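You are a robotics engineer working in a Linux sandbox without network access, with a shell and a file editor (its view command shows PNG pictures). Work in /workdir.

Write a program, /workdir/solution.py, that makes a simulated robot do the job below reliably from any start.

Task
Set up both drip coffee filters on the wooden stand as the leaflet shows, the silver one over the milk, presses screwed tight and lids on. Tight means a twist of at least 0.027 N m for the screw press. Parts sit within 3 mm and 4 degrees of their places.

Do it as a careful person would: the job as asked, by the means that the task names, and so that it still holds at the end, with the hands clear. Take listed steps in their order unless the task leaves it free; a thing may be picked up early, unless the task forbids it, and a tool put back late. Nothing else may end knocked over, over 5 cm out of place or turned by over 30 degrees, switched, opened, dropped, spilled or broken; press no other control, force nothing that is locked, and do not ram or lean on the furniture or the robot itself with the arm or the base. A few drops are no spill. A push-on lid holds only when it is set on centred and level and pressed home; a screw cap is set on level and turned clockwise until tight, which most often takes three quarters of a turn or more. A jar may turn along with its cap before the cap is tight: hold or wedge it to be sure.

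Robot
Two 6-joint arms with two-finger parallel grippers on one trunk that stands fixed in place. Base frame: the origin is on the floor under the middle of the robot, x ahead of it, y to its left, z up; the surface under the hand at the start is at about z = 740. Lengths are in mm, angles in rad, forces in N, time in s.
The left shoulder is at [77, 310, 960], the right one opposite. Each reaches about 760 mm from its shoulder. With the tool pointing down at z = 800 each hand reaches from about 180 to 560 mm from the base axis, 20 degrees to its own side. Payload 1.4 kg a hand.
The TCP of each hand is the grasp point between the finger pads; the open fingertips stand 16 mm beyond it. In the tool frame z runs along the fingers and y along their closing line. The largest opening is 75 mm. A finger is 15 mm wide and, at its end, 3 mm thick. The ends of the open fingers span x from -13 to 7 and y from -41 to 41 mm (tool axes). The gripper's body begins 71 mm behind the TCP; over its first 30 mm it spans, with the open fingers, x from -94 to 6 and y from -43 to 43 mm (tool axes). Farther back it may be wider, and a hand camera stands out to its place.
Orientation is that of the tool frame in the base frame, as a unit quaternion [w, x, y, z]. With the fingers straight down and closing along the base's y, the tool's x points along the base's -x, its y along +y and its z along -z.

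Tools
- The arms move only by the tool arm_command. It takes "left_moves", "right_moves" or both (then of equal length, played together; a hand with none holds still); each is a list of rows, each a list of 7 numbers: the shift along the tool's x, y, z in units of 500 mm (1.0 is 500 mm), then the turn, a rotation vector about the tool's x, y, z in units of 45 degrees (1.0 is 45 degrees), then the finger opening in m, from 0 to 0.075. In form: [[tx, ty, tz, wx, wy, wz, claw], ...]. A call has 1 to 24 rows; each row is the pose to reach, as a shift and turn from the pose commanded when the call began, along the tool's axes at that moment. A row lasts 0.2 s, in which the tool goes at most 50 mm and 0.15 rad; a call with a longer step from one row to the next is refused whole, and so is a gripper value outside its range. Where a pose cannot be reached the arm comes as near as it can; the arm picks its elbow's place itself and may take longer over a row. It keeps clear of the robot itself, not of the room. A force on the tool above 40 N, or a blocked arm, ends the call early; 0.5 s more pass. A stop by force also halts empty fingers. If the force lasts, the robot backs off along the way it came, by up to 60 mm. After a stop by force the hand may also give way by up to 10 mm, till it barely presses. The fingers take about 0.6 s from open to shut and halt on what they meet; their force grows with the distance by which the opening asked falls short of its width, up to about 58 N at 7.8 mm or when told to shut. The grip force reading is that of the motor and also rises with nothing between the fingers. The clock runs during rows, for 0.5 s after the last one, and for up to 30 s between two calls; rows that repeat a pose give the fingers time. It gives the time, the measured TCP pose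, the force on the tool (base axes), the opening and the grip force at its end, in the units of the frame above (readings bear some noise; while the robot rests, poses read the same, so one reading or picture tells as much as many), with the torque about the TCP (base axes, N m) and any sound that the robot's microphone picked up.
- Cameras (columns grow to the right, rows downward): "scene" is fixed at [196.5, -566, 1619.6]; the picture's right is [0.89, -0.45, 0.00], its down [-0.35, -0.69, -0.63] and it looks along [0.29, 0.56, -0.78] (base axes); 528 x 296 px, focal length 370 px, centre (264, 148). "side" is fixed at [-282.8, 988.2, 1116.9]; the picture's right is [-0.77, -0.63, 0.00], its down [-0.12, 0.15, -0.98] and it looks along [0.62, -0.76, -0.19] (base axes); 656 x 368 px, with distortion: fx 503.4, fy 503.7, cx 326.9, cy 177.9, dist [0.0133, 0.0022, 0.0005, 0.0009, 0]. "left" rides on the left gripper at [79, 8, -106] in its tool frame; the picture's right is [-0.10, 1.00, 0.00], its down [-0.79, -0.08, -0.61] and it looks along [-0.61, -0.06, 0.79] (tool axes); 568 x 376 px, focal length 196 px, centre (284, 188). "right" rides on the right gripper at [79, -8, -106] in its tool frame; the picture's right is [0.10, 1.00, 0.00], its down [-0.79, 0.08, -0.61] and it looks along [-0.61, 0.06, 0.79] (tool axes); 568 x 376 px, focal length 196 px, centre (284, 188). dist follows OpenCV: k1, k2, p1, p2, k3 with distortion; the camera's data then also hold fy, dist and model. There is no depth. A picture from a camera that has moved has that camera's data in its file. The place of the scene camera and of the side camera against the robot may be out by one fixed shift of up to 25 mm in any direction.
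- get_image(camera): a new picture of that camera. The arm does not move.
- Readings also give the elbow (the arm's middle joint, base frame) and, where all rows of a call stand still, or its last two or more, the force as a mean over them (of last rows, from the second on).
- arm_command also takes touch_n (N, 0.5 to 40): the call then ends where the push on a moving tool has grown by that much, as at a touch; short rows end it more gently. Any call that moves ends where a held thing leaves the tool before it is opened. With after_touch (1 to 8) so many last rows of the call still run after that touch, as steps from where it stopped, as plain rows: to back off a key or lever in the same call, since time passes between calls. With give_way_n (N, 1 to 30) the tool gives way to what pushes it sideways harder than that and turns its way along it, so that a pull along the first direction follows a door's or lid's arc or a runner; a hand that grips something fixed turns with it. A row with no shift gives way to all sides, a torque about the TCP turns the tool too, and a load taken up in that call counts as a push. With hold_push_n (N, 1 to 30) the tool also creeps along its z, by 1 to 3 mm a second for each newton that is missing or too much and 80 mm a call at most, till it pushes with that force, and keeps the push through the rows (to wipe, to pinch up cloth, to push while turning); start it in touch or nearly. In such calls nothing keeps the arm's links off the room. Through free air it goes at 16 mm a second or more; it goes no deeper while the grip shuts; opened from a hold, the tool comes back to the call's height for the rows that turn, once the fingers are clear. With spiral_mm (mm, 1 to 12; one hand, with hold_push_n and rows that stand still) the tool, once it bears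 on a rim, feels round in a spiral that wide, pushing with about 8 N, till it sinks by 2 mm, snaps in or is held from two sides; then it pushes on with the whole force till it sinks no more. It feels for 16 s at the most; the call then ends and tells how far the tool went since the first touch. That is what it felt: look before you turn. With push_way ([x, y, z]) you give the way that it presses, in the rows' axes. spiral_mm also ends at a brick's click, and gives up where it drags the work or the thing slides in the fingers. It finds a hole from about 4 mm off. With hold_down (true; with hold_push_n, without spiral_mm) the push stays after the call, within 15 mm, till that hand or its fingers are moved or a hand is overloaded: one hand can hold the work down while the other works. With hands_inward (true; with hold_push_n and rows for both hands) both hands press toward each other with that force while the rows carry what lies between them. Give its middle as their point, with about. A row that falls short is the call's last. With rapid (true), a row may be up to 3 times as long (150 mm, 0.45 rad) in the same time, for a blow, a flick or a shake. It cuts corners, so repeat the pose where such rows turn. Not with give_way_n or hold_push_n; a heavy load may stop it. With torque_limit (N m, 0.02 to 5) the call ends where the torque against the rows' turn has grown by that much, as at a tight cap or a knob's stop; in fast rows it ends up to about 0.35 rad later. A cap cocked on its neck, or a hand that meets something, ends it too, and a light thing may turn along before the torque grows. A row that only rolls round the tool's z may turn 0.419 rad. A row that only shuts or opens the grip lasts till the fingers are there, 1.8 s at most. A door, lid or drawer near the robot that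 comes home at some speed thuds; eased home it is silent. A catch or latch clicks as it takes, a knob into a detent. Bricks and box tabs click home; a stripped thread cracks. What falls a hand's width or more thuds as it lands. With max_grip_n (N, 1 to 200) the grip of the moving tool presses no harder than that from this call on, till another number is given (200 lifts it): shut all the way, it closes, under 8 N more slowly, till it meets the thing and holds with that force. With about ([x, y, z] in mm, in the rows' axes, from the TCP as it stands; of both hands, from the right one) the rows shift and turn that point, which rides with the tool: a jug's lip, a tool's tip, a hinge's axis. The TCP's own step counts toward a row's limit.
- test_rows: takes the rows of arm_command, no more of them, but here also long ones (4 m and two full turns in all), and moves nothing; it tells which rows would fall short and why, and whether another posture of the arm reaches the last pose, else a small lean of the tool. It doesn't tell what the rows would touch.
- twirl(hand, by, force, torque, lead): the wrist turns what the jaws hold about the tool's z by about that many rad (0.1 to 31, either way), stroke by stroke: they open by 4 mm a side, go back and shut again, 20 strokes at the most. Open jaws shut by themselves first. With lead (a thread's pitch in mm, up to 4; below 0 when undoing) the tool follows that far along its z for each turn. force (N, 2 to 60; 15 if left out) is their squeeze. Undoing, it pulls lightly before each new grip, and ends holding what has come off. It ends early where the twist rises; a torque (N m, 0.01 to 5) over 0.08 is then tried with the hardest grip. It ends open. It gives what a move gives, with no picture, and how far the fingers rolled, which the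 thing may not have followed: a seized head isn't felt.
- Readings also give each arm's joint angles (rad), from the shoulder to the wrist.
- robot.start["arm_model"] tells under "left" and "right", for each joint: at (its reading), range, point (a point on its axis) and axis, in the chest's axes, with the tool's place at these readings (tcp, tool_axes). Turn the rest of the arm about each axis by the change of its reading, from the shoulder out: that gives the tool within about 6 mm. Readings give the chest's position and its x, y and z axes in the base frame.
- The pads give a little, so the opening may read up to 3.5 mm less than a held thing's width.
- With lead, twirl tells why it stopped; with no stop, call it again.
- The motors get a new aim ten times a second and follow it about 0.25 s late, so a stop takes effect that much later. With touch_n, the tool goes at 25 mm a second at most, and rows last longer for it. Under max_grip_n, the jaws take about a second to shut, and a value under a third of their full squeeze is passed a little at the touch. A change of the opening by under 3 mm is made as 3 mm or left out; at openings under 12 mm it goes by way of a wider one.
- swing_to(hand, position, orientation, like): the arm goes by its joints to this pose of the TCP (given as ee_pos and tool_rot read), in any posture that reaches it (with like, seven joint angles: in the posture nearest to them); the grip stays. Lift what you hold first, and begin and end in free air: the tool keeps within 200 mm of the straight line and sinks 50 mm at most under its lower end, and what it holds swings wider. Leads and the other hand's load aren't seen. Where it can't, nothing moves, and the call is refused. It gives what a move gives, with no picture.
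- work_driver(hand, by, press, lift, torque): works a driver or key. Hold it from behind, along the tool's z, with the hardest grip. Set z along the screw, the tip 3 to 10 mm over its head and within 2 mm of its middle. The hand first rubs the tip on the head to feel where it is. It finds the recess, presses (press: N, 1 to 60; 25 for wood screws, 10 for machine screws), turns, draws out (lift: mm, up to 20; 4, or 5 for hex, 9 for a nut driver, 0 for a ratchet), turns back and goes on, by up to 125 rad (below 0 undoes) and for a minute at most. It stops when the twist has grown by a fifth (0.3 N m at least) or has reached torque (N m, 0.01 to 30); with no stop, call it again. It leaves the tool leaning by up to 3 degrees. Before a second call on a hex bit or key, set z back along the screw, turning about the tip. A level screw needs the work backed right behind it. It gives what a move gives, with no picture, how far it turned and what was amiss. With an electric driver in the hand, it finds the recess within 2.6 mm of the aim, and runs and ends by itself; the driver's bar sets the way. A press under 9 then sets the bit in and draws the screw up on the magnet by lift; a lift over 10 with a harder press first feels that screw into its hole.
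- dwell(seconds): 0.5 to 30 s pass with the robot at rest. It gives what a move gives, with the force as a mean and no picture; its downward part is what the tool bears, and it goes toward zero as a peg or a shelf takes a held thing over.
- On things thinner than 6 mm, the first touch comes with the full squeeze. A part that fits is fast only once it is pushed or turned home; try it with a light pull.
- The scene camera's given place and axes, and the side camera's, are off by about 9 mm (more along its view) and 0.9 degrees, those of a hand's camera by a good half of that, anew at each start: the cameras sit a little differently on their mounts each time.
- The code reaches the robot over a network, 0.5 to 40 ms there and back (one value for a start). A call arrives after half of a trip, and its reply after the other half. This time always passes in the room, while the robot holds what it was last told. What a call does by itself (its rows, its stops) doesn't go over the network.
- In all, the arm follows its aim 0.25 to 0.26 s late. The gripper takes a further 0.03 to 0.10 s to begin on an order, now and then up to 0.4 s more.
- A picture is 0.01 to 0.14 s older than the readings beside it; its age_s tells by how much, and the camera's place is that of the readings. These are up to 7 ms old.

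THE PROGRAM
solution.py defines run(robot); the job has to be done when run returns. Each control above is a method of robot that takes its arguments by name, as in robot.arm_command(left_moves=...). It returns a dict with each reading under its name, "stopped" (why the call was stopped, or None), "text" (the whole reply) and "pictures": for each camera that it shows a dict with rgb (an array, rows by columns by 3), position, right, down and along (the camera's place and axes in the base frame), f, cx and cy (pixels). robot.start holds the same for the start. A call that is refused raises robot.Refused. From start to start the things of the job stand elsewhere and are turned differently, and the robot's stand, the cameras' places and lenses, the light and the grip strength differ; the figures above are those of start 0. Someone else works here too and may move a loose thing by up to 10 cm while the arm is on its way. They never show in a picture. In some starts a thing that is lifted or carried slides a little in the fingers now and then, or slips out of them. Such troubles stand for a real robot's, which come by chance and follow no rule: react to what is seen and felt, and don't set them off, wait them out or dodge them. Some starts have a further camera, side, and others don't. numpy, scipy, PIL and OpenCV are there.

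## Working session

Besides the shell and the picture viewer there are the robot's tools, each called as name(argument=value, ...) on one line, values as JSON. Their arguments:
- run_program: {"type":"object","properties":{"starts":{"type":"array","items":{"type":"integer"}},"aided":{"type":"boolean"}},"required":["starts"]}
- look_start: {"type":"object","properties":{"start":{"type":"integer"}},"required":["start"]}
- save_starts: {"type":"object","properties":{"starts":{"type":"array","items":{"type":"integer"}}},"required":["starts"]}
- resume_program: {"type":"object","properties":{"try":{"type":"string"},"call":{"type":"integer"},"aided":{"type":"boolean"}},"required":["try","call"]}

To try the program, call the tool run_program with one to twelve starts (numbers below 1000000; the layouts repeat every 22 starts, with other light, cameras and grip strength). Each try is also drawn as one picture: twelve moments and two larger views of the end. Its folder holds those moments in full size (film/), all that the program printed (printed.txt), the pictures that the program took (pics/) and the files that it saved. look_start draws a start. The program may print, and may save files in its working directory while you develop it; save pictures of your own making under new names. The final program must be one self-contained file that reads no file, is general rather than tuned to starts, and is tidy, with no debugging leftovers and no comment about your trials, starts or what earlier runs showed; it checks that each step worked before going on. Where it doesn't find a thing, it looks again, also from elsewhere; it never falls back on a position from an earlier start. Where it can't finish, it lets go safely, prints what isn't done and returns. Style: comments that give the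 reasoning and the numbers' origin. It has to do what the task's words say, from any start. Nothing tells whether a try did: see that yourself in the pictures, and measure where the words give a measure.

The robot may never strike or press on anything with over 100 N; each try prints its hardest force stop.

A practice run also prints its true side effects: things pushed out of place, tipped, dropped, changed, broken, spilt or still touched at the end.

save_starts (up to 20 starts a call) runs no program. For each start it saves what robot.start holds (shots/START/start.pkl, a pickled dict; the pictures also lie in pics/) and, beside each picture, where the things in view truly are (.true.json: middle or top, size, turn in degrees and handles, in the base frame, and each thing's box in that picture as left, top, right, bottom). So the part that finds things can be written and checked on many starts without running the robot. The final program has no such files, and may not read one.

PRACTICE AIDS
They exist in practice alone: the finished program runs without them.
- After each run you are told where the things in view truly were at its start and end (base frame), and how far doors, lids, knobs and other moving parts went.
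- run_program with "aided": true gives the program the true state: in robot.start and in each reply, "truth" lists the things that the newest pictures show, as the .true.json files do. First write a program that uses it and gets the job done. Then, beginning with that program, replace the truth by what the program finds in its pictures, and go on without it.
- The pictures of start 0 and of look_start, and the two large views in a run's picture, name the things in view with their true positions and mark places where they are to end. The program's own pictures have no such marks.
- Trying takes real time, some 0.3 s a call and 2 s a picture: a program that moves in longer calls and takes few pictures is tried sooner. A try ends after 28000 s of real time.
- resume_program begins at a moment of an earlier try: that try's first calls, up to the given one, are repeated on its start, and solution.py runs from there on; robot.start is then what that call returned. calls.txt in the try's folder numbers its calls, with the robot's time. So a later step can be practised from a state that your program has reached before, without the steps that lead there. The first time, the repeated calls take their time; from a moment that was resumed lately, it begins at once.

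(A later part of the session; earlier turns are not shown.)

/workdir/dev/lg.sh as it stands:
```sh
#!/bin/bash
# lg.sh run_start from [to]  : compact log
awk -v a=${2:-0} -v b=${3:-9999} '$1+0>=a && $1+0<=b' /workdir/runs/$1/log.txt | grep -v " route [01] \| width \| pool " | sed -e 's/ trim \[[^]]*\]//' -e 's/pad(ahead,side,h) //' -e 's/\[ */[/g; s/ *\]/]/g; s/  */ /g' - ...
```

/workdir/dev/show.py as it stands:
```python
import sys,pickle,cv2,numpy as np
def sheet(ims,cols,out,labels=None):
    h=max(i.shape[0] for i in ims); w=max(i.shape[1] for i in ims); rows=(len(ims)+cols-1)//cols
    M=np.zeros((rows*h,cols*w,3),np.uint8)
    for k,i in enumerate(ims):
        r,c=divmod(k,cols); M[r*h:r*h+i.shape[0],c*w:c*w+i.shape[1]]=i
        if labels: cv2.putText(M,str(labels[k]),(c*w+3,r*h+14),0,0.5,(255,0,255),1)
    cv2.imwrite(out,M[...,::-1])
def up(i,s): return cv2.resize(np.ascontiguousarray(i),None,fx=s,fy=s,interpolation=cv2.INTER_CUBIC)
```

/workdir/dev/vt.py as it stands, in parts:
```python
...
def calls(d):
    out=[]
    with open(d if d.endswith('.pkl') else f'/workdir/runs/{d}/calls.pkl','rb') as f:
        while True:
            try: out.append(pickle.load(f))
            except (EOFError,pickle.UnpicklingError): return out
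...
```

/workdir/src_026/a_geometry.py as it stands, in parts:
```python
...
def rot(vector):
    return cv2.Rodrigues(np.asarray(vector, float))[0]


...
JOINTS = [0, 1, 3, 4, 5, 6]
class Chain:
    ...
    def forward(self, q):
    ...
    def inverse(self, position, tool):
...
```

View /workdir/pics/a.png

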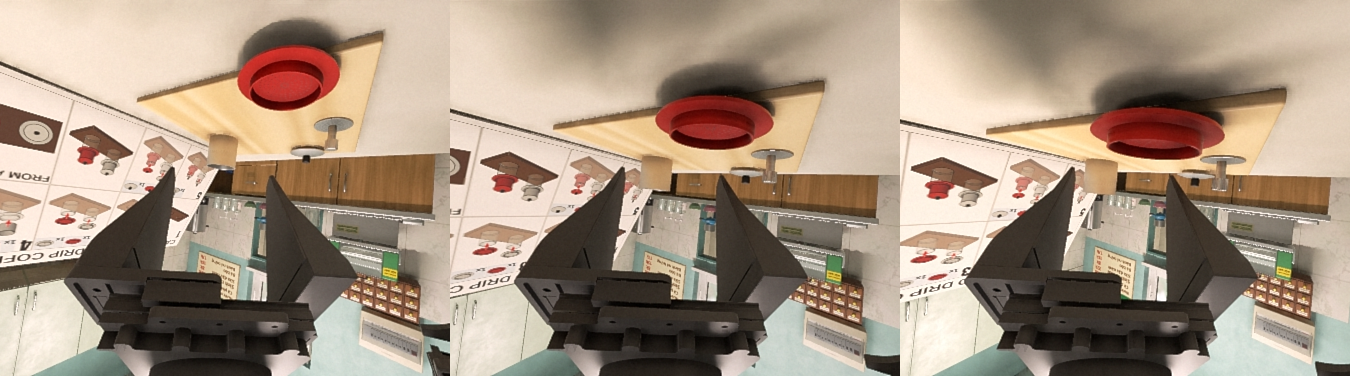

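View /workdir/runs/026_start34/film.png

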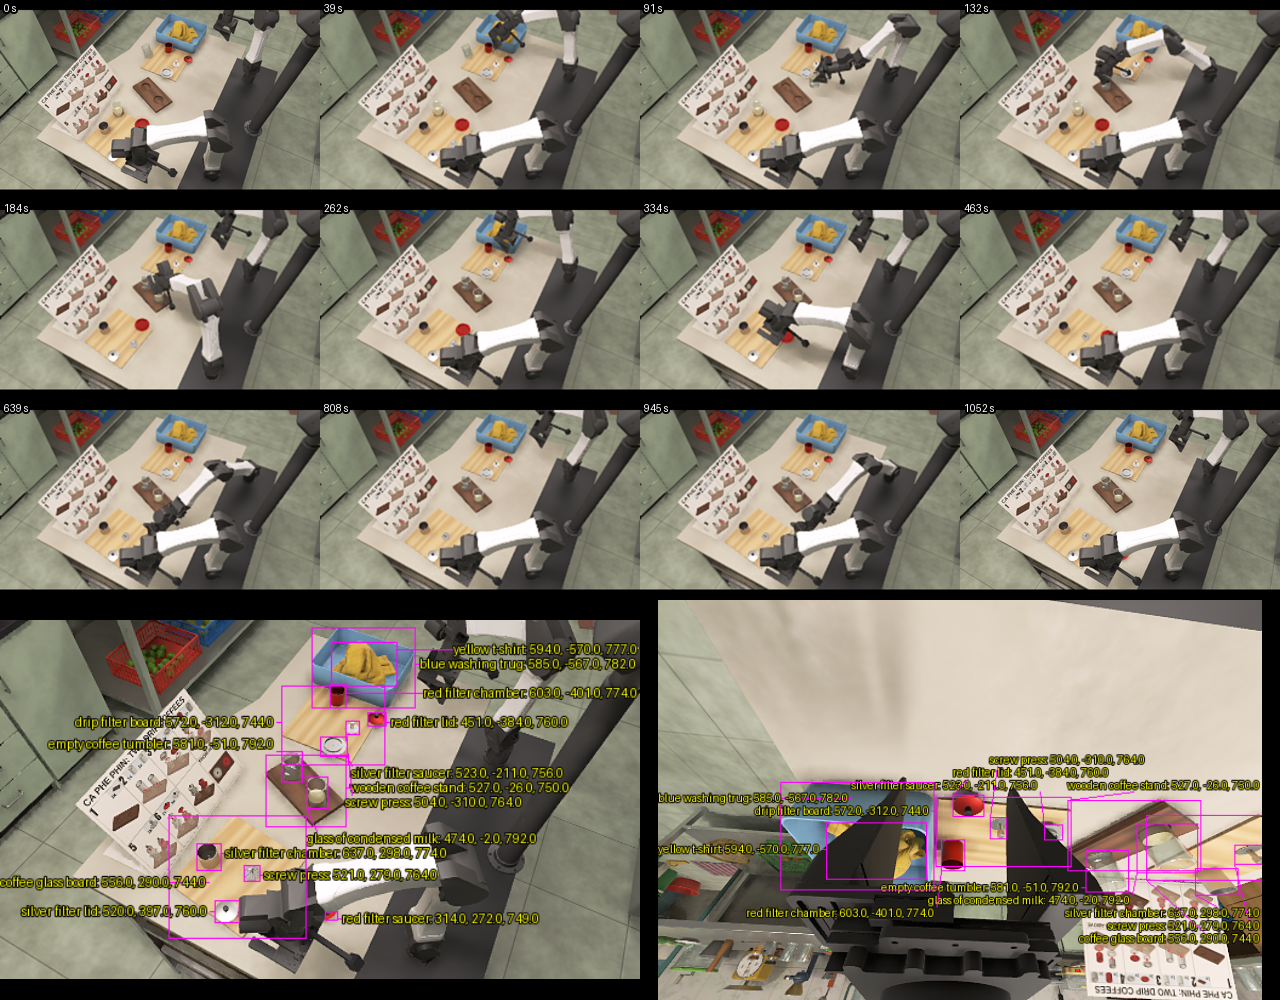

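```bash
cd /workdir && cat > dev/t29.py <<'E'
"""integrate the rows; report where the readings stray from the integrated command"""
import sys,numpy as np,glob,os; sys.path.insert(0,'/workdir/dev'); import vt
from vt import *
def trace(d):
    C=vt.calls(d); ch={h:Chain(C[0][2],h) for h in('left','right')}
    Q=lambda r,h:np.array(r[h+'_joint angles'])[JOINTS]
    cmd={h:ch[h].forward(Q(C[0][2],h))[:2] for h in ch}
    for i,(n,kw,r) in enumerate(C):
        if n!='arm_command': continue
        h='left' if 'left_moves' in kw else 'right'; p,R=cmd[h]; rows=np.array(kw[h+'_moves'])
        P=[(p+R@w[:3]*500,R@rot(w[3:6]*np.pi/4)) for w in rows]; cmd[h]=P[-1]
        if r['stopped']: cmd[h]=ch[h].forward(Q(r,h))[:2]
        q=ch[h].inverse(*cmd[h])
        yield i,h,P,(q-Q(r,h))*1e3 if q is not None else np.full(6,999.),ch[h],r
if __name__=='__main__':
  for d in sorted(sum([glob.glob(f'/workdir/runs/{p}*') for p in sys.argv[1:]],[])):
    last={'left':np.zeros(6),'right':np.zeros(6)}; k=0
    for i,h,P,e,c,r in trace(os.path.basename(d)):
        if abs(r[h+'_contact_force'][2])<4:
            if abs(e).max()>32 and abs(last[h]).max()<=32 and k<4:
                k+=1; Q=[c.inverse(*p) for p in P]; Q=np.array([q for q in Q if q is not None])
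                print(d[-11:],i,h,len(P),e.round(),'margin',np.minimum(Q-c.low,c.high-Q).min(0).round(2),'step',np.abs(np.diff(Q,axis=0)).max(initial=0).round(2),'minq2',Q[:,2].min().round(2))
            last[h]=e
E
python dev/t29.py 026 025 2>&1 | sed 's/  */ /g'
```

```text
025_start22 289 right 18 [ -4. 29. -40. 27. -4. -10.] margin [2.4 1.1 0.7 0.4 1.1 1.2] step 0.13 minq2 0.76
025_start22 388 right 18 [ -3. 27. -37. 24. -2. -6.] margin [2.4 1.1 0.7 0.5 1.1 1.2] step 0.13 minq2 0.77
025_start22 415 right 10 [ 3. -37. 12. -20. -0. 4.] margin [2.5 1.1 0.8 0.6 1.2 1.3] step 0.12 minq2 0.86
025_start22 444 right 5 [ 6. -42. 28. -33. 11. 3.] margin [2.3 1.3 0.9 0.3 1.5 2. ] step 0.03 minq2 0.94
025_start23 51 left 6 [ 0. -36. -12. -16. 2. -1.] margin [2.6 1.2 1.2 1.4 1.5 2. ] step 0.01 minq2 1.26
025_start23 394 left 8 [ 1. 16. -35. 25. -4. -3.] margin [2.6 1.2 0.8 0.3 1.5 2. ] step 0.03 minq2 0.86
025_start24 51 left 6 [ 0. -34. -9. -26. 3. 1.] margin [2.8 1.2 1.4 1.4 1.5 2.1] step 0.01 minq2 1.45
025_start24 61 left 7 [ 1. 10. -2. -37. 2. -1.] margin [2.5 1. 1. 1.4 1.5 2.1] step 0.01 minq2 1.08
025_start24 68 left 3 [ -1. -11. -2. -35. -4. -1.] margin [2.5 1. 0.9 1.2 1.5 2.1] step 0.01 minq2 0.98
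025_start24 72 left 9 [ 1. 3. 13. -47. 3. -1.] margin [2.5 1. 0.9 1.2 1.5 2.1] step 0.01 minq2 0.97
025_start25 51 left 6 [ -0. -32. -11. -22. -1. -0.] margin [2.6 1.1 1.2 1.4 1.5 2. ] step 0.01 minq2 1.23
025_start25 56 left 7 [ -2. -2. -3. -34. -1. -3.] margin [2.6 1.4 1.4 1.5 1.5 2. ] step 0.01 minq2 1.63
025_start25 60 left 7 [ 2. 2. 3. -33. -1. -0.] margin [2.6 1.3 1.4 1.5 1.5 2. ] step 0.01 minq2 1.64
025_start25 78 right 11 [ 3. 6. -0. -43. 3. 1.] margin [2.1 1.4 0.3 0.2 1.5 2. ] step 0.13 minq2 2.59
025_start26 74 right 24 [ -3. -9. -1. -38. -1. 2.] margin [2.4 1. 0.4 0.9 1.4 2. ] step 0.13 minq2 0.9
025_start27 85 right 7 [ -1. 15. 3. -42. 1. 1.] margin [2.6 1.6 0.9 1.2 1.5 2. ] step 0.01 minq2 2.17
025_start27 396 left 8 [ -0. -38. 10. -3. -0. 1.] margin [2.5 1.4 1.1 0.6 1.5 2. ] step 0.02 minq2 1.16
025_start28 53 left 24 [ 4. 5. -4. -40. 2. 1.] margin [2.6 1.2 1.1 1.2 1.5 2. ] step 0.08 minq2 1.08
025_start28 60 left 7 [ 1. 5. 3. -40. -0. -1.] margin [2.6 1.5 1.1 1.2 1.5 2. ] step 0.01 minq2 2.0
025_start28 484 right 1 [ -2. -9. 32. -23. 0. -3.] margin [2.5 1.1 0.8 0.4 1.1 0.9] step 0.0 minq2 0.84
025_start28 568 right 3 [ -0. -11. 38. -27. -5. 0.] margin [2.4 1.1 0.8 0.4 1. 0.9] step 0.03 minq2 0.87
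025_start29 72 right 6 [ -2. -38. 8. -27. -1. -2.] margin [2.7 1.2 1.2 1.2 1.5 2. ] step 0.01 minq2 1.29
025_start29 77 right 7 [ 0. -0. 11. -33. 3. -3.] margin [2.3 1.6 1.1 1.4 1.5 2. ] step 0.03 minq2 1.87
025_start29 219 left 21 [ 3. 26. -33. 22. 10. 8.] margin [2.4 1.1 0.7 0.3 1.1 1. ] step 0.13 minq2 0.74
025_start29 291 left 21 [ 2. 24. -32. 19. 9. 5.] margin [2.4 1.1 0.8 0.4 1.1 1. ] step 0.13 minq2 0.8
025_start31 73 left 6 [ 3. -39. 3. -27. 0. 0.] margin [2.8 1.1 1.2 1.3 1.5 2. ] step 0.01 minq2 1.22
025_start31 90 left 7 [ 1. 6. 2. -35. 1. 0.] margin [2.4 1.6 1. 1.3 1.5 2. ] step 0.01 minq2 2.03
025_start31 444 right 10 [ 1. -36. 14. -14. -9. 2.] margin [2.5 1.2 0.9 0.7 1.1 1.4] step 0.11 minq2 0.96
025_start31 472 right 10 [-12. 20. -8. -10. -37. -8.] margin [1.9 1.6 1.1 0.7 1.2 1.4] step 0.08 minq2 1.6
026_start32 55 left 24 [ 3. 5. 2. -42. 1. -3.] margin [2.4 1.1 1. 1.2 1.5 2. ] step 0.06 minq2 1.01
026_start32 308 right 3 [ -0. 22. -35. 27. -8. -2.] margin [2.5 1.1 0.8 0.5 1.1 1.1] step 0.03 minq2 0.78
026_start32 428 right 15 [ -5. 23. -34. 11. 5. 5.] margin [2.5 1.1 0.8 0.6 1. 1.2] step 0.12 minq2 0.84
026_start32 459 right 1 [ -2. -34. 49. -13. -0. -0.] margin [2.6 0.9 0.4 0.4 1. 1.4] step 0.0 minq2 0.44
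026_start33 74 right 24 [ 2. -22. -1. -33. 5. 2.] margin [2.3 1.1 0.8 1. 1.4 2. ] step 0.11 minq2 0.89
026_start33 263 left 10 [ 5. 24. -35. 21. 9. 5.] margin [2.4 1.1 0.7 0.6 1. 1.3] step 0.11 minq2 0.75
026_start33 499 left 8 [ 5. -43. 26. -19. 16. 16.] margin [2.4 1.1 0.6 0.5 1.1 1.5] step 0.02 minq2 0.67
026_start33 747 left 16 [ -2. -2. 36. -31. 3. 15.] margin [2. 1.3 1.1 0.5 1.4 1.5] step 0.1 minq2 1.41
026_start34 54 right 24 [ 3. -13. -0. -43. 5. 3.] margin [2.3 1.1 0.5 0.9 1.3 2. ] step 0.1 minq2 1.04
026_start34 60 right 11 [ 66. -277. 74. 224. 65. 36.] margin [1.8 1.5 0.2 0.2 0.9 1.9] step 0.06 minq2 2.71
026_start34 119 left 1 [ 0. 6. -3. -33. 3. 3.] margin [2.4 1.5 1.4 1.4 1.5 2. ] step 0.0 minq2 1.68
026_start34 125 left 7 [ -4. 10. -2. -34. -2. 0.] margin [2.4 1.4 1.3 1.5 1.5 2. ] step 0.01 minq2 1.71
026_start35 79 right 6 [ -1. -32. -13. -12. -0. -1.] margin [2.8 1.2 1.2 1.3 1.5 2. ] step 0.01 minq2 1.21
026_start35 426 left 14 [ -6. -33. 10. -25. 1. -2.] margin [2.5 1.2 0.7 0.4 1. 1.2] step 0.1 minq2 0.73
026_start35 527 right 22 [ -6. 25. -35. 23. -8. -8.] margin [2.4 1.1 0.8 0.4 1. 0.9] step 0.13 minq2 0.86
026_start35 599 right 22 [ -6. 27. -34. 22. -8. -7.] margin [2.4 1.1 0.8 0.4 1. 0.9] step 0.13 minq2 0.86
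026_start36 76 left 6 [ 1. -32. -14. -11. 3. -1.] margin [2.8 1.2 1.3 1. 1.5 2. ] step 0.01 minq2 1.3
026_start37 94 left 12 [ 5. -24. -1. -34. 8. -3.] margin [2.4 1.6 0.8 1.3 1.5 2. ] step 0.04 minq2 1.95
026_start37 105 left 4 [ 5. 4. -10. -32. 8. 7.] margin [2.4 1.7 0.9 1.3 1.5 2.1] step 0.01 minq2 2.2
026_start37 112 left 7 [ -1. 5. -2. -34. 6. 1.] margin [2.5 1.6 0.8 1.2 1.5 2. ] step 0.01 minq2 2.22
026_start38 225 right 16 [ -0. 32. -46. 27. -4. -4.] margin [2.6 1. 0.7 0.4 1.1 1.3] step 0.13 minq2 0.68
026_start38 261 right 16 [ -2. 27. -39. 22. -8. -5.] margin [2.6 1. 0.7 0.4 1.1 1.3] step 0.13 minq2 0.68
026_start38 267 right 3 [ 5. 15. -34. 23. -4. -2.] margin [2.6 1. 0.6 0.3 1.1 1.2] step 0.03 minq2 0.64
026_start38 269 right 1 [ 2. 13. -42. 25. 1. 0.] margin [2.6 1. 0.6 0.4 1.1 1.2] step 0.0 minq2 0.65
026_start39 54 right 23 [ 2. 3. 4. -33. -0. 5.] margin [2.6 1.1 0.9 1.1 1.5 2. ] step 0.09 minq2 0.9
026_start39 62 right 8 [ -0. 10. 3. -34. -1. 0.] margin [2.6 1.4 1.3 1.3 1.5 2. ] step 0.01 minq2 1.78
026_start39 82 left 7 [ -4. -0. 3. -34. 2. -4.] margin [2.3 1.5 1.2 1.5 1.5 2. ] step 0.01 minq2 1.85
026_start39 86 left 3 [ -2. -10. -7. -39. -4. -2.] margin [2.3 1.5 1.2 1.5 1.5 2. ] step 0.0 minq2 1.87
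026_start40 53 right 24 [ 3. 2. -2. -32. -6. -2.] margin [2.5 1.1 1. 1.2 1.4 1.9] step 0.09 minq2 0.99
```

```bash
cd /workdir && grep " spot " runs/02[56]*/log.txt | cut -c6-90; python - <<'E'
import sys; sys.path.insert(0,'dev')
from t29 import *
np.set_printoptions(precision=2)
for i,h,P,e,c,r in trace('026_start34'):
    if 54<=i<=66: 
        q=c.inverse(*P[-1]); print(i,h,len(P),P[-1][0].round(),np.round(r[h+'_ee_pos']),e.round(),q,r[h+'_contact_force'],r['time_s'], 'wrist',c.forward(q)[2][3].round())
print(c.points.round(),c.low,c.high,c.zero)
E
python - <<'E'
import sys; sys.path.insert(0,'/workdir/dev')
from t29 import *
for d in sorted(glob.glob('/workdir/runs/02[456]*')):
    mx=0
    for i,h,P,e,c,r in trace(os.path.basename(d)):
        if abs(r[h+'_contact_force'][2])<4 and abs(e).max()>mx: mx=abs(e).max(); b=i
    print(d[-11:],round(mx),b,end=' | ')
E
```

```text
025_start24/log.txt:112 143s spot 2.3 (360.0, 0.0, 740.0)
025_start25/log.txt:65 102s spot inf (290.0, -240.0, 740.0)
025_start25/log.txt:65 102s spot 23.7 (325.0, 0.0, 740.0)
025_start26/log.txt:62 100s spot inf (290.0, -240.0, 740.0)
025_start26/log.txt:62 100s spot 23.4 (360.0, -80.0, 740.0)
026_start33/log.txt:62 96s spot inf (290.0, -240.0, 740.0)
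026_start33/log.txt:62 96s spot 23.8 (360.0, 80.0, 740.0)
026_start34/log.txt:43 59s spot 24.4 (325.0, 0.0, 740.0)
026_start37/log.txt:164 219s spot inf (290.0, -240.0, 740.0)
026_start37/log.txt:164 219s spot inf (290.0, -240.0, 740.0)
026_start37/log.txt:164 219s spot inf (290.0, -240.0, 740.0)
026_start37/log.txt:164 219s spot 17.2 (360.0, -120.0, 740.0)
54 right 24 [409. -64. 948.] [405. -68. 934.] [  3. -13.  -0. -43.   5.   3.] [ 0.69 -0.02  2.53 -0.63  1.83  0.04] [1.2, 0.9, -2.1] 91.1 wrist [ 220. -168. 1062.]
55 right 14 [312.   5. 845.] [309.   2. 839.] [ -1.   7.  -1. -42.   4.  -2.] [ 1.08  0.44  2.71 -1.27  2.1   0.12] [-0.5, -0.5, -1.1] 94.5 wrist [ 149. -131.  953.]
57 right 8 [316.   7. 819.] [312.   2. 812.] [ -7.   1. -11. -22.  -7.   3.] [ 1.07  0.6   2.68 -1.4   2.08  0.13] [-0.9, 0.3, -0.8] 96.6 wrist [ 154. -130.  927.]
58 right 1 [313.   3. 812.] [312.   2. 812.] [-2.  4. -5. -4.  2. -2.] [ 1.07  0.6   2.69 -1.39  2.09  0.12] [-1.0, -0.3, 0.0] 97.3 wrist [ 152. -131.  926.]
59 right 1 [313.   3. 812.] [312.   2. 811.] [ -2.   4.  -5. -11.   2.  -4.] [ 1.07  0.6   2.69 -1.39  2.09  0.12] [0.2, -0.3, -0.1] 98.3 wrist [ 152. -131.  926.]
60 right 11 [274. -18. 868.] [297.  -5. 833.] [  66. -277.   74.  224.   65.   36.] [ 1.18  0.17  2.83 -1.06  2.18  0.17] [0.5, 0.6, -0.9] 100.0 wrist [ 121. -154.  986.]
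61 right 17 [282. -29. 905.] [305. -18. 875.] [  30. -138.    9.  137.    8.   26.] [ 0.89 -0.02  2.24  0.31  1.55 -0.06] [-0.2, 1.1, 0.5] 104.7 wrist [ 216. -110. 1126.]
63 right 6 [292. -10. 861.] [315.   0. 830.] [  29. -153.   39.  117.    7.   27.] [ 0.89  0.13  2.28  0.08  1.55 -0.05] [-0.2, 0.0, 0.4] 106.5 wrist [ 224.  -96. 1079.]
65 right 5 [299.  -3. 844.] [320.   6. 811.] [  27. -156.   44.  106.    9.   28.] [ 0.89  0.21  2.28  0.01  1.55 -0.05] [-0.4, -1.2, -0.4] 108.0 wrist [ 231.  -89. 1062.]
[[  60. -300.  919.]
 [  80. -300.  960.]
 [ 103. -300. 1223.]
 [ 355. -300. 1202.]
 [ 394. -300. 1129.]
 [ 355. -300. 1093.]] [-2.58 -1.54  0.03 -1.54  0.03 -2.06] [3.02 2.06 3.05 1.54 3.11 2.06] [ 0.    0.09  1.8   1.25  1.57 -0.67]
/024_start0 43 670 | 024_start13 73 543 | /024_start2 93 778 | /024_start3 76 85 | 025_start22 43 601 | 025_start23 37 53 | 025_start24 53 970 | 025_start25 43 78 | 025_start26 42 77 | 025_start27 42 85 | 025_start28 42 580 | 025_start29 38 72 | 025_start30 17 22 | 025_start31 41 445 | 026_start32 77 470 | 026_start33 43 499 | 026_start34 277 60 | 026_start35 76 637 | 026_start36 32 76 | 026_start37 35 96 | 026_start38 96 498 | 026_start39 47 635 | 026_start40 32 53 | 026_start43 28 53 | 
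```

```bash
cd /workdir && n=$(grep -m1 SETBACK runs/026_start38/log.txt | cut -d' ' -f1); grep " screw " runs/026_start38/log.txt; W=140 dev/lg.sh 026_start38 $((n-50)) $((n+60)) | grep -v "route" | head -34;  echo; n=$(grep -m1 SETBACK runs/026_start32/log.txt | cut -d' ' -f1); grep " screw " runs/026_start32/log.txt; W=140 dev/lg.sh 026_start32 $((n-40)) $((n+1)) | grep -v "route" | tail -16
```

```text
210 290s screw 90.0 20.363569254397987 30 right
447 680s press a0.86/0.78 sunk 4.2 true 4 rel 336.0 ch 22.0 [563.0, -109.0, 861.0] 0
447 680s knob miss [1.7 2.6 -0.8]
451 684s stroke True Tz 0.0 F [-1.9 -0.3 -0.6] w 13.6
455 687s press a0.70/0.78 sunk 4.3 true 4 rel 332.0 ch 21.0 [562.0, -108.0, 861.0] 0
455 687s knob miss [2. 0.4 -0.2]
459 692s stroke True Tz -0.02 F [-1.1 -0.9 -0.1] w 13.6
463 694s press a0.82/0.76 sunk 4.3 true 4 rel 333.0 ch 18.0 [563.0, -106.0, 861.0] 0
463 694s centre [0.2 3.5] true (array([-1. , 3.5]), 861.0, 0)
469 701s lifted -0.2 [-0.2 -2.3 -126.4]
473 704s press a0.78/0.77 sunk 4.3 true 4 rel 333.0 ch 18.0 [562.0, -107.0, 861.0] 0
473 704s centre [-0.6 3.] true (array([-2. , 2.5]), 861.0, 0)
479 711s lifted -0.2 [0.5 -2.3 -126.4]
483 714s press a0.79/0.78 sunk 4.6 true 4 rel 333.0 ch 18.0 [562.0, -108.0, 861.0] 0
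483 714s centre [-1.1 2.4] true (array([-2. , 1.5]), 861.0, 0)
489 721s lifted 0.3 [-0.4 -1.8 -128.9]
493 724s press a0.80/0.77 sunk 4.2 true 4 rel 333.0 ch 17.0 [565.0, -111.0, 861.0] 0
493 724s centre [1.8 -0.3] true (array([1. , -1.5]), 861.0, 0)
496 728s SETBACK the right arm can't reach [564. -117. 871.]
542 799s stand 0.66
544 803s seated rel [-0.3 -1. 1.9] true [0.4 -1.4 -0.] t1.3/0 a 0.61 0.77 0.79 0.66 F [-1. -0.2 -0.9]
554 816s seated rel [0. 0.3 1.8] true [-19.4 -22.7 -30.] t1.6/40 a 0.35 0.65 0.25 F [0. 1.4 -1.2]
554 816s askew rel [-13.9 -1.7 4.1] true [-19.4 -22.7 -30.] t17.9/40 a 0.26 F [0. 1.4 -1.2]

223 295s screw 100.0 26.864456852323443 35 right
550 803s screw 150 26.05713208088497 10 right
437 662s press a0.73/0.89 sunk 4.5 true 4 rel 141.0 ch 154.0 [559.0, -43.0, 861.0] 0
437 662s centre [-1.5 -1.9] true (array([-1.4, -1.9]), 861.0, 0)
443 669s lifted 0.9 [-1.4 1.6 -128.7]
447 672s press a0.72/0.89 sunk 4.7 true 4 rel 141.0 ch 154.0 [563.0, -42.0, 861.0] 0
447 672s centre [2. -0.7] true (array([2.6, -0.9]), 861.0, 0)
453 678s lifted 0.3 [-3. 1.8 -127.]
457 681s press a0.66/0.79 sunk 4.4 true 4 rel 142.0 ch 155.0 [562.0, -47.0, 862.0] 2
457 681s centre [2.9 -3.3] true (array([1.6, -5.9]), 862.0, 2)
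463 688s lifted 0.1 [-4.7 1.9 -126.3]
467 691s press a0.73/0.81 sunk 4.5 true 4 rel 141.0 ch 161.0 [559.0, -48.0, 862.0] 2
467 691s centre [1.8 -4.1] true (array([-1.4, -6.9]), 862.0, 2)
473 697s lifted 3.8 [-5.5 2.9 -128.3]
476 701s SETBACK the right arm can't reach [559. -50. 886.]
```

```bash
cd /workdir && python - <<'E'
import re,glob,numpy as np
np.set_printoptions(precision=1,suppress=True,linewidth=200)
for f in sorted(glob.glob('runs/026*/log.txt')):
    for l in open(f):
        w=l.split(); num=lambda s:[float(x) for x in re.findall(r'-?\d+\.?\d*',s)]
        if w[2:3]==['screw']: print('\n',f[14:16],int(float(w[3])),w[5],w[6][0],end=': ')
        if w[2:3]==['centre']:
            v=num(l.split('centre')[1]); print('(%.1f %.1f|%s)'%(v[0],v[1],' '.join('%.0f'%x for x in v[2:4]+v[5:])),end=' ')
        if w[2:3]==['lifted']:
            v=num(l.split('lifted')[1]); print('L%.0f r%.0f,%.0f'%tuple(v[:3]),end=' ')
        if w[2:3]==['SETBACK']: print('SB',w[0],end=' ')
E
```

```text
 32 100 35 r: (-1.5 -1.9|-1 -2 0) L1 r-1,2 (2.0 -0.7|3 -1 0) L0 r-3,2 (2.9 -3.3|2 -6 2) L0 r-5,2 (1.8 -4.1|-1 -7 2) L4 r-6,3 SB 476 
 32 150 10 r: (2.9 -1.8|3 -1 0) L9 r-3,-1 (3.5 0.5|3 2 1) L11 r-3,-1 (3.8 0.2|3 1 1) L11 r-3,-2 (3.1 0.0|2 1 0) L8 r-3,-1 (3.0 -0.1|2 1 0) 
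 33 90 40 l: (-0.1 2.9|-2 2 0) L3 r-1,0 (0.3 1.0|-2 -2 0) (-0.4 -0.2|-2 -2 0) 
 33 150 10 r: (3.0 -2.9|4 -2 0) L3 r-1,1 (2.6 -0.5|3 0 0) L2 r-2,2 (2.5 0.1|3 0 0) L3 r-2,1 (1.9 -2.5|3 -2 0) L8 r-2,2 (-0.1 -0.0|1 0 0) SB 146 SB 217 SB 280 SB 350 SB 413 SB 476 SB 539 SB 599 SB 662 
 35 110 35 l: (-0.1 -0.3|0 -0 0) (0.0 -0.6|0 -0 0) 
 35 130 30 r: (-0.3 2.5|-1 3 0) L8 r5,-1 (2.1 -0.8|-3 2 3) L4 r1,-1 SB 636 SB 176 
 36 95 30 r: (-4.4 -1.9|-6 -2 1) L-0 r3,1 (-3.2 -1.2|-4 -2 0) L-0 r4,2 (-3.2 -2.2|-4 -2 0) L-0 r3,2 (-1.5 -1.1|-2 -2 0) L1 r3,2 (-2.7 -1.7|-4 -2 0) 
 36 120 25 l: (-0.4 -0.4|-0 0 0) (-0.6 -0.4|-0 0 0) SB 756 
 37 140 25 r: SB 281 
 37 140 25 r: (0.9 -1.9|2 -1 0) L2 r-2,1 (1.9 -1.6|2 -1 0) L1 r-2,1 (2.1 -1.2|2 1 0) L1 r-4,1 (2.6 0.0|4 2 1) L0 r-5,1 SB 522 SB 576 
 37 150 10 l: (4.0 -1.2|4 -1 0) L1 r-4,0 (5.8 0.1|6 1 1) L2 r-4,0 (6.5 -0.4|6 -0 2) L2 r-7,0 (5.1 0.7|4 1 0) SB 857 
 38 90 30 r: (0.2 3.5|-1 4 0) L-0 r-0,-2 (-0.6 3.0|-2 2 0) L-0 r0,-2 (-1.1 2.4|-2 2 0) L0 r-0,-2 (1.8 -0.3|1 -2 0) SB 496 SB 647 SB 794 SB 945 SB 1098 SB 1251 SB 1402 SB 1551 SB 1700 
 39 100 35 r: (-2.7 3.7|-4 0 0) L-0 r2,-1 (-3.2 1.1|-5 -2 1) L0 r4,-1 (-3.4 0.2|-5 -2 1) L-0 r4,-1 (-2.3 -0.6|-4 -4 1) L0 r3,-1 (-1.7 1.5|-4 -0 0) 
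 39 140 25 r: (1.8 0.9|3 -0 0) L-0 r-4,-1 (3.8 1.4|5 0 2) L-1 r-6,-1 SB 708 
 40 150 25 r: (-0.5 -0.1|-1 -0 0) (-0.9 -0.2|-1 -0 0) 
 40 150 10 l: (3.1 1.1|2 1 0) L2 r-0,0 (1.5 -0.7|0 -1 0) L2 r-1,0 (0.3 -1.0|0 -1 0) (0.1 -1.0|0 -1 0) SB 55 SB 193 SB 328 SB 463 SB 598 SB 733 SB 868 SB 1003 SB 1138 
```

```bash
cd /workdir && wc -l src/*.py && cat dev/build.sh && ls
```

```text
   93 src/a_geometry.py
  257 src/b_things.py
  253 src/c_vision.py
  136 src/d_arm.py
  154 src/e_finding.py
  139 src/f_planning.py
  551 src/g_job.py
 1583 total
#!/bin/bash
# usage: build.sh [hook files...]
cd /workdir; cat src/[a-y]_*.py "$@" > solution.py; python -m py_compile solution.py && wc -l solution.py
__pycache__
dev
pics
runs
shots
solution.py
src
src_020
src_024
src_025
src_026
start0
```

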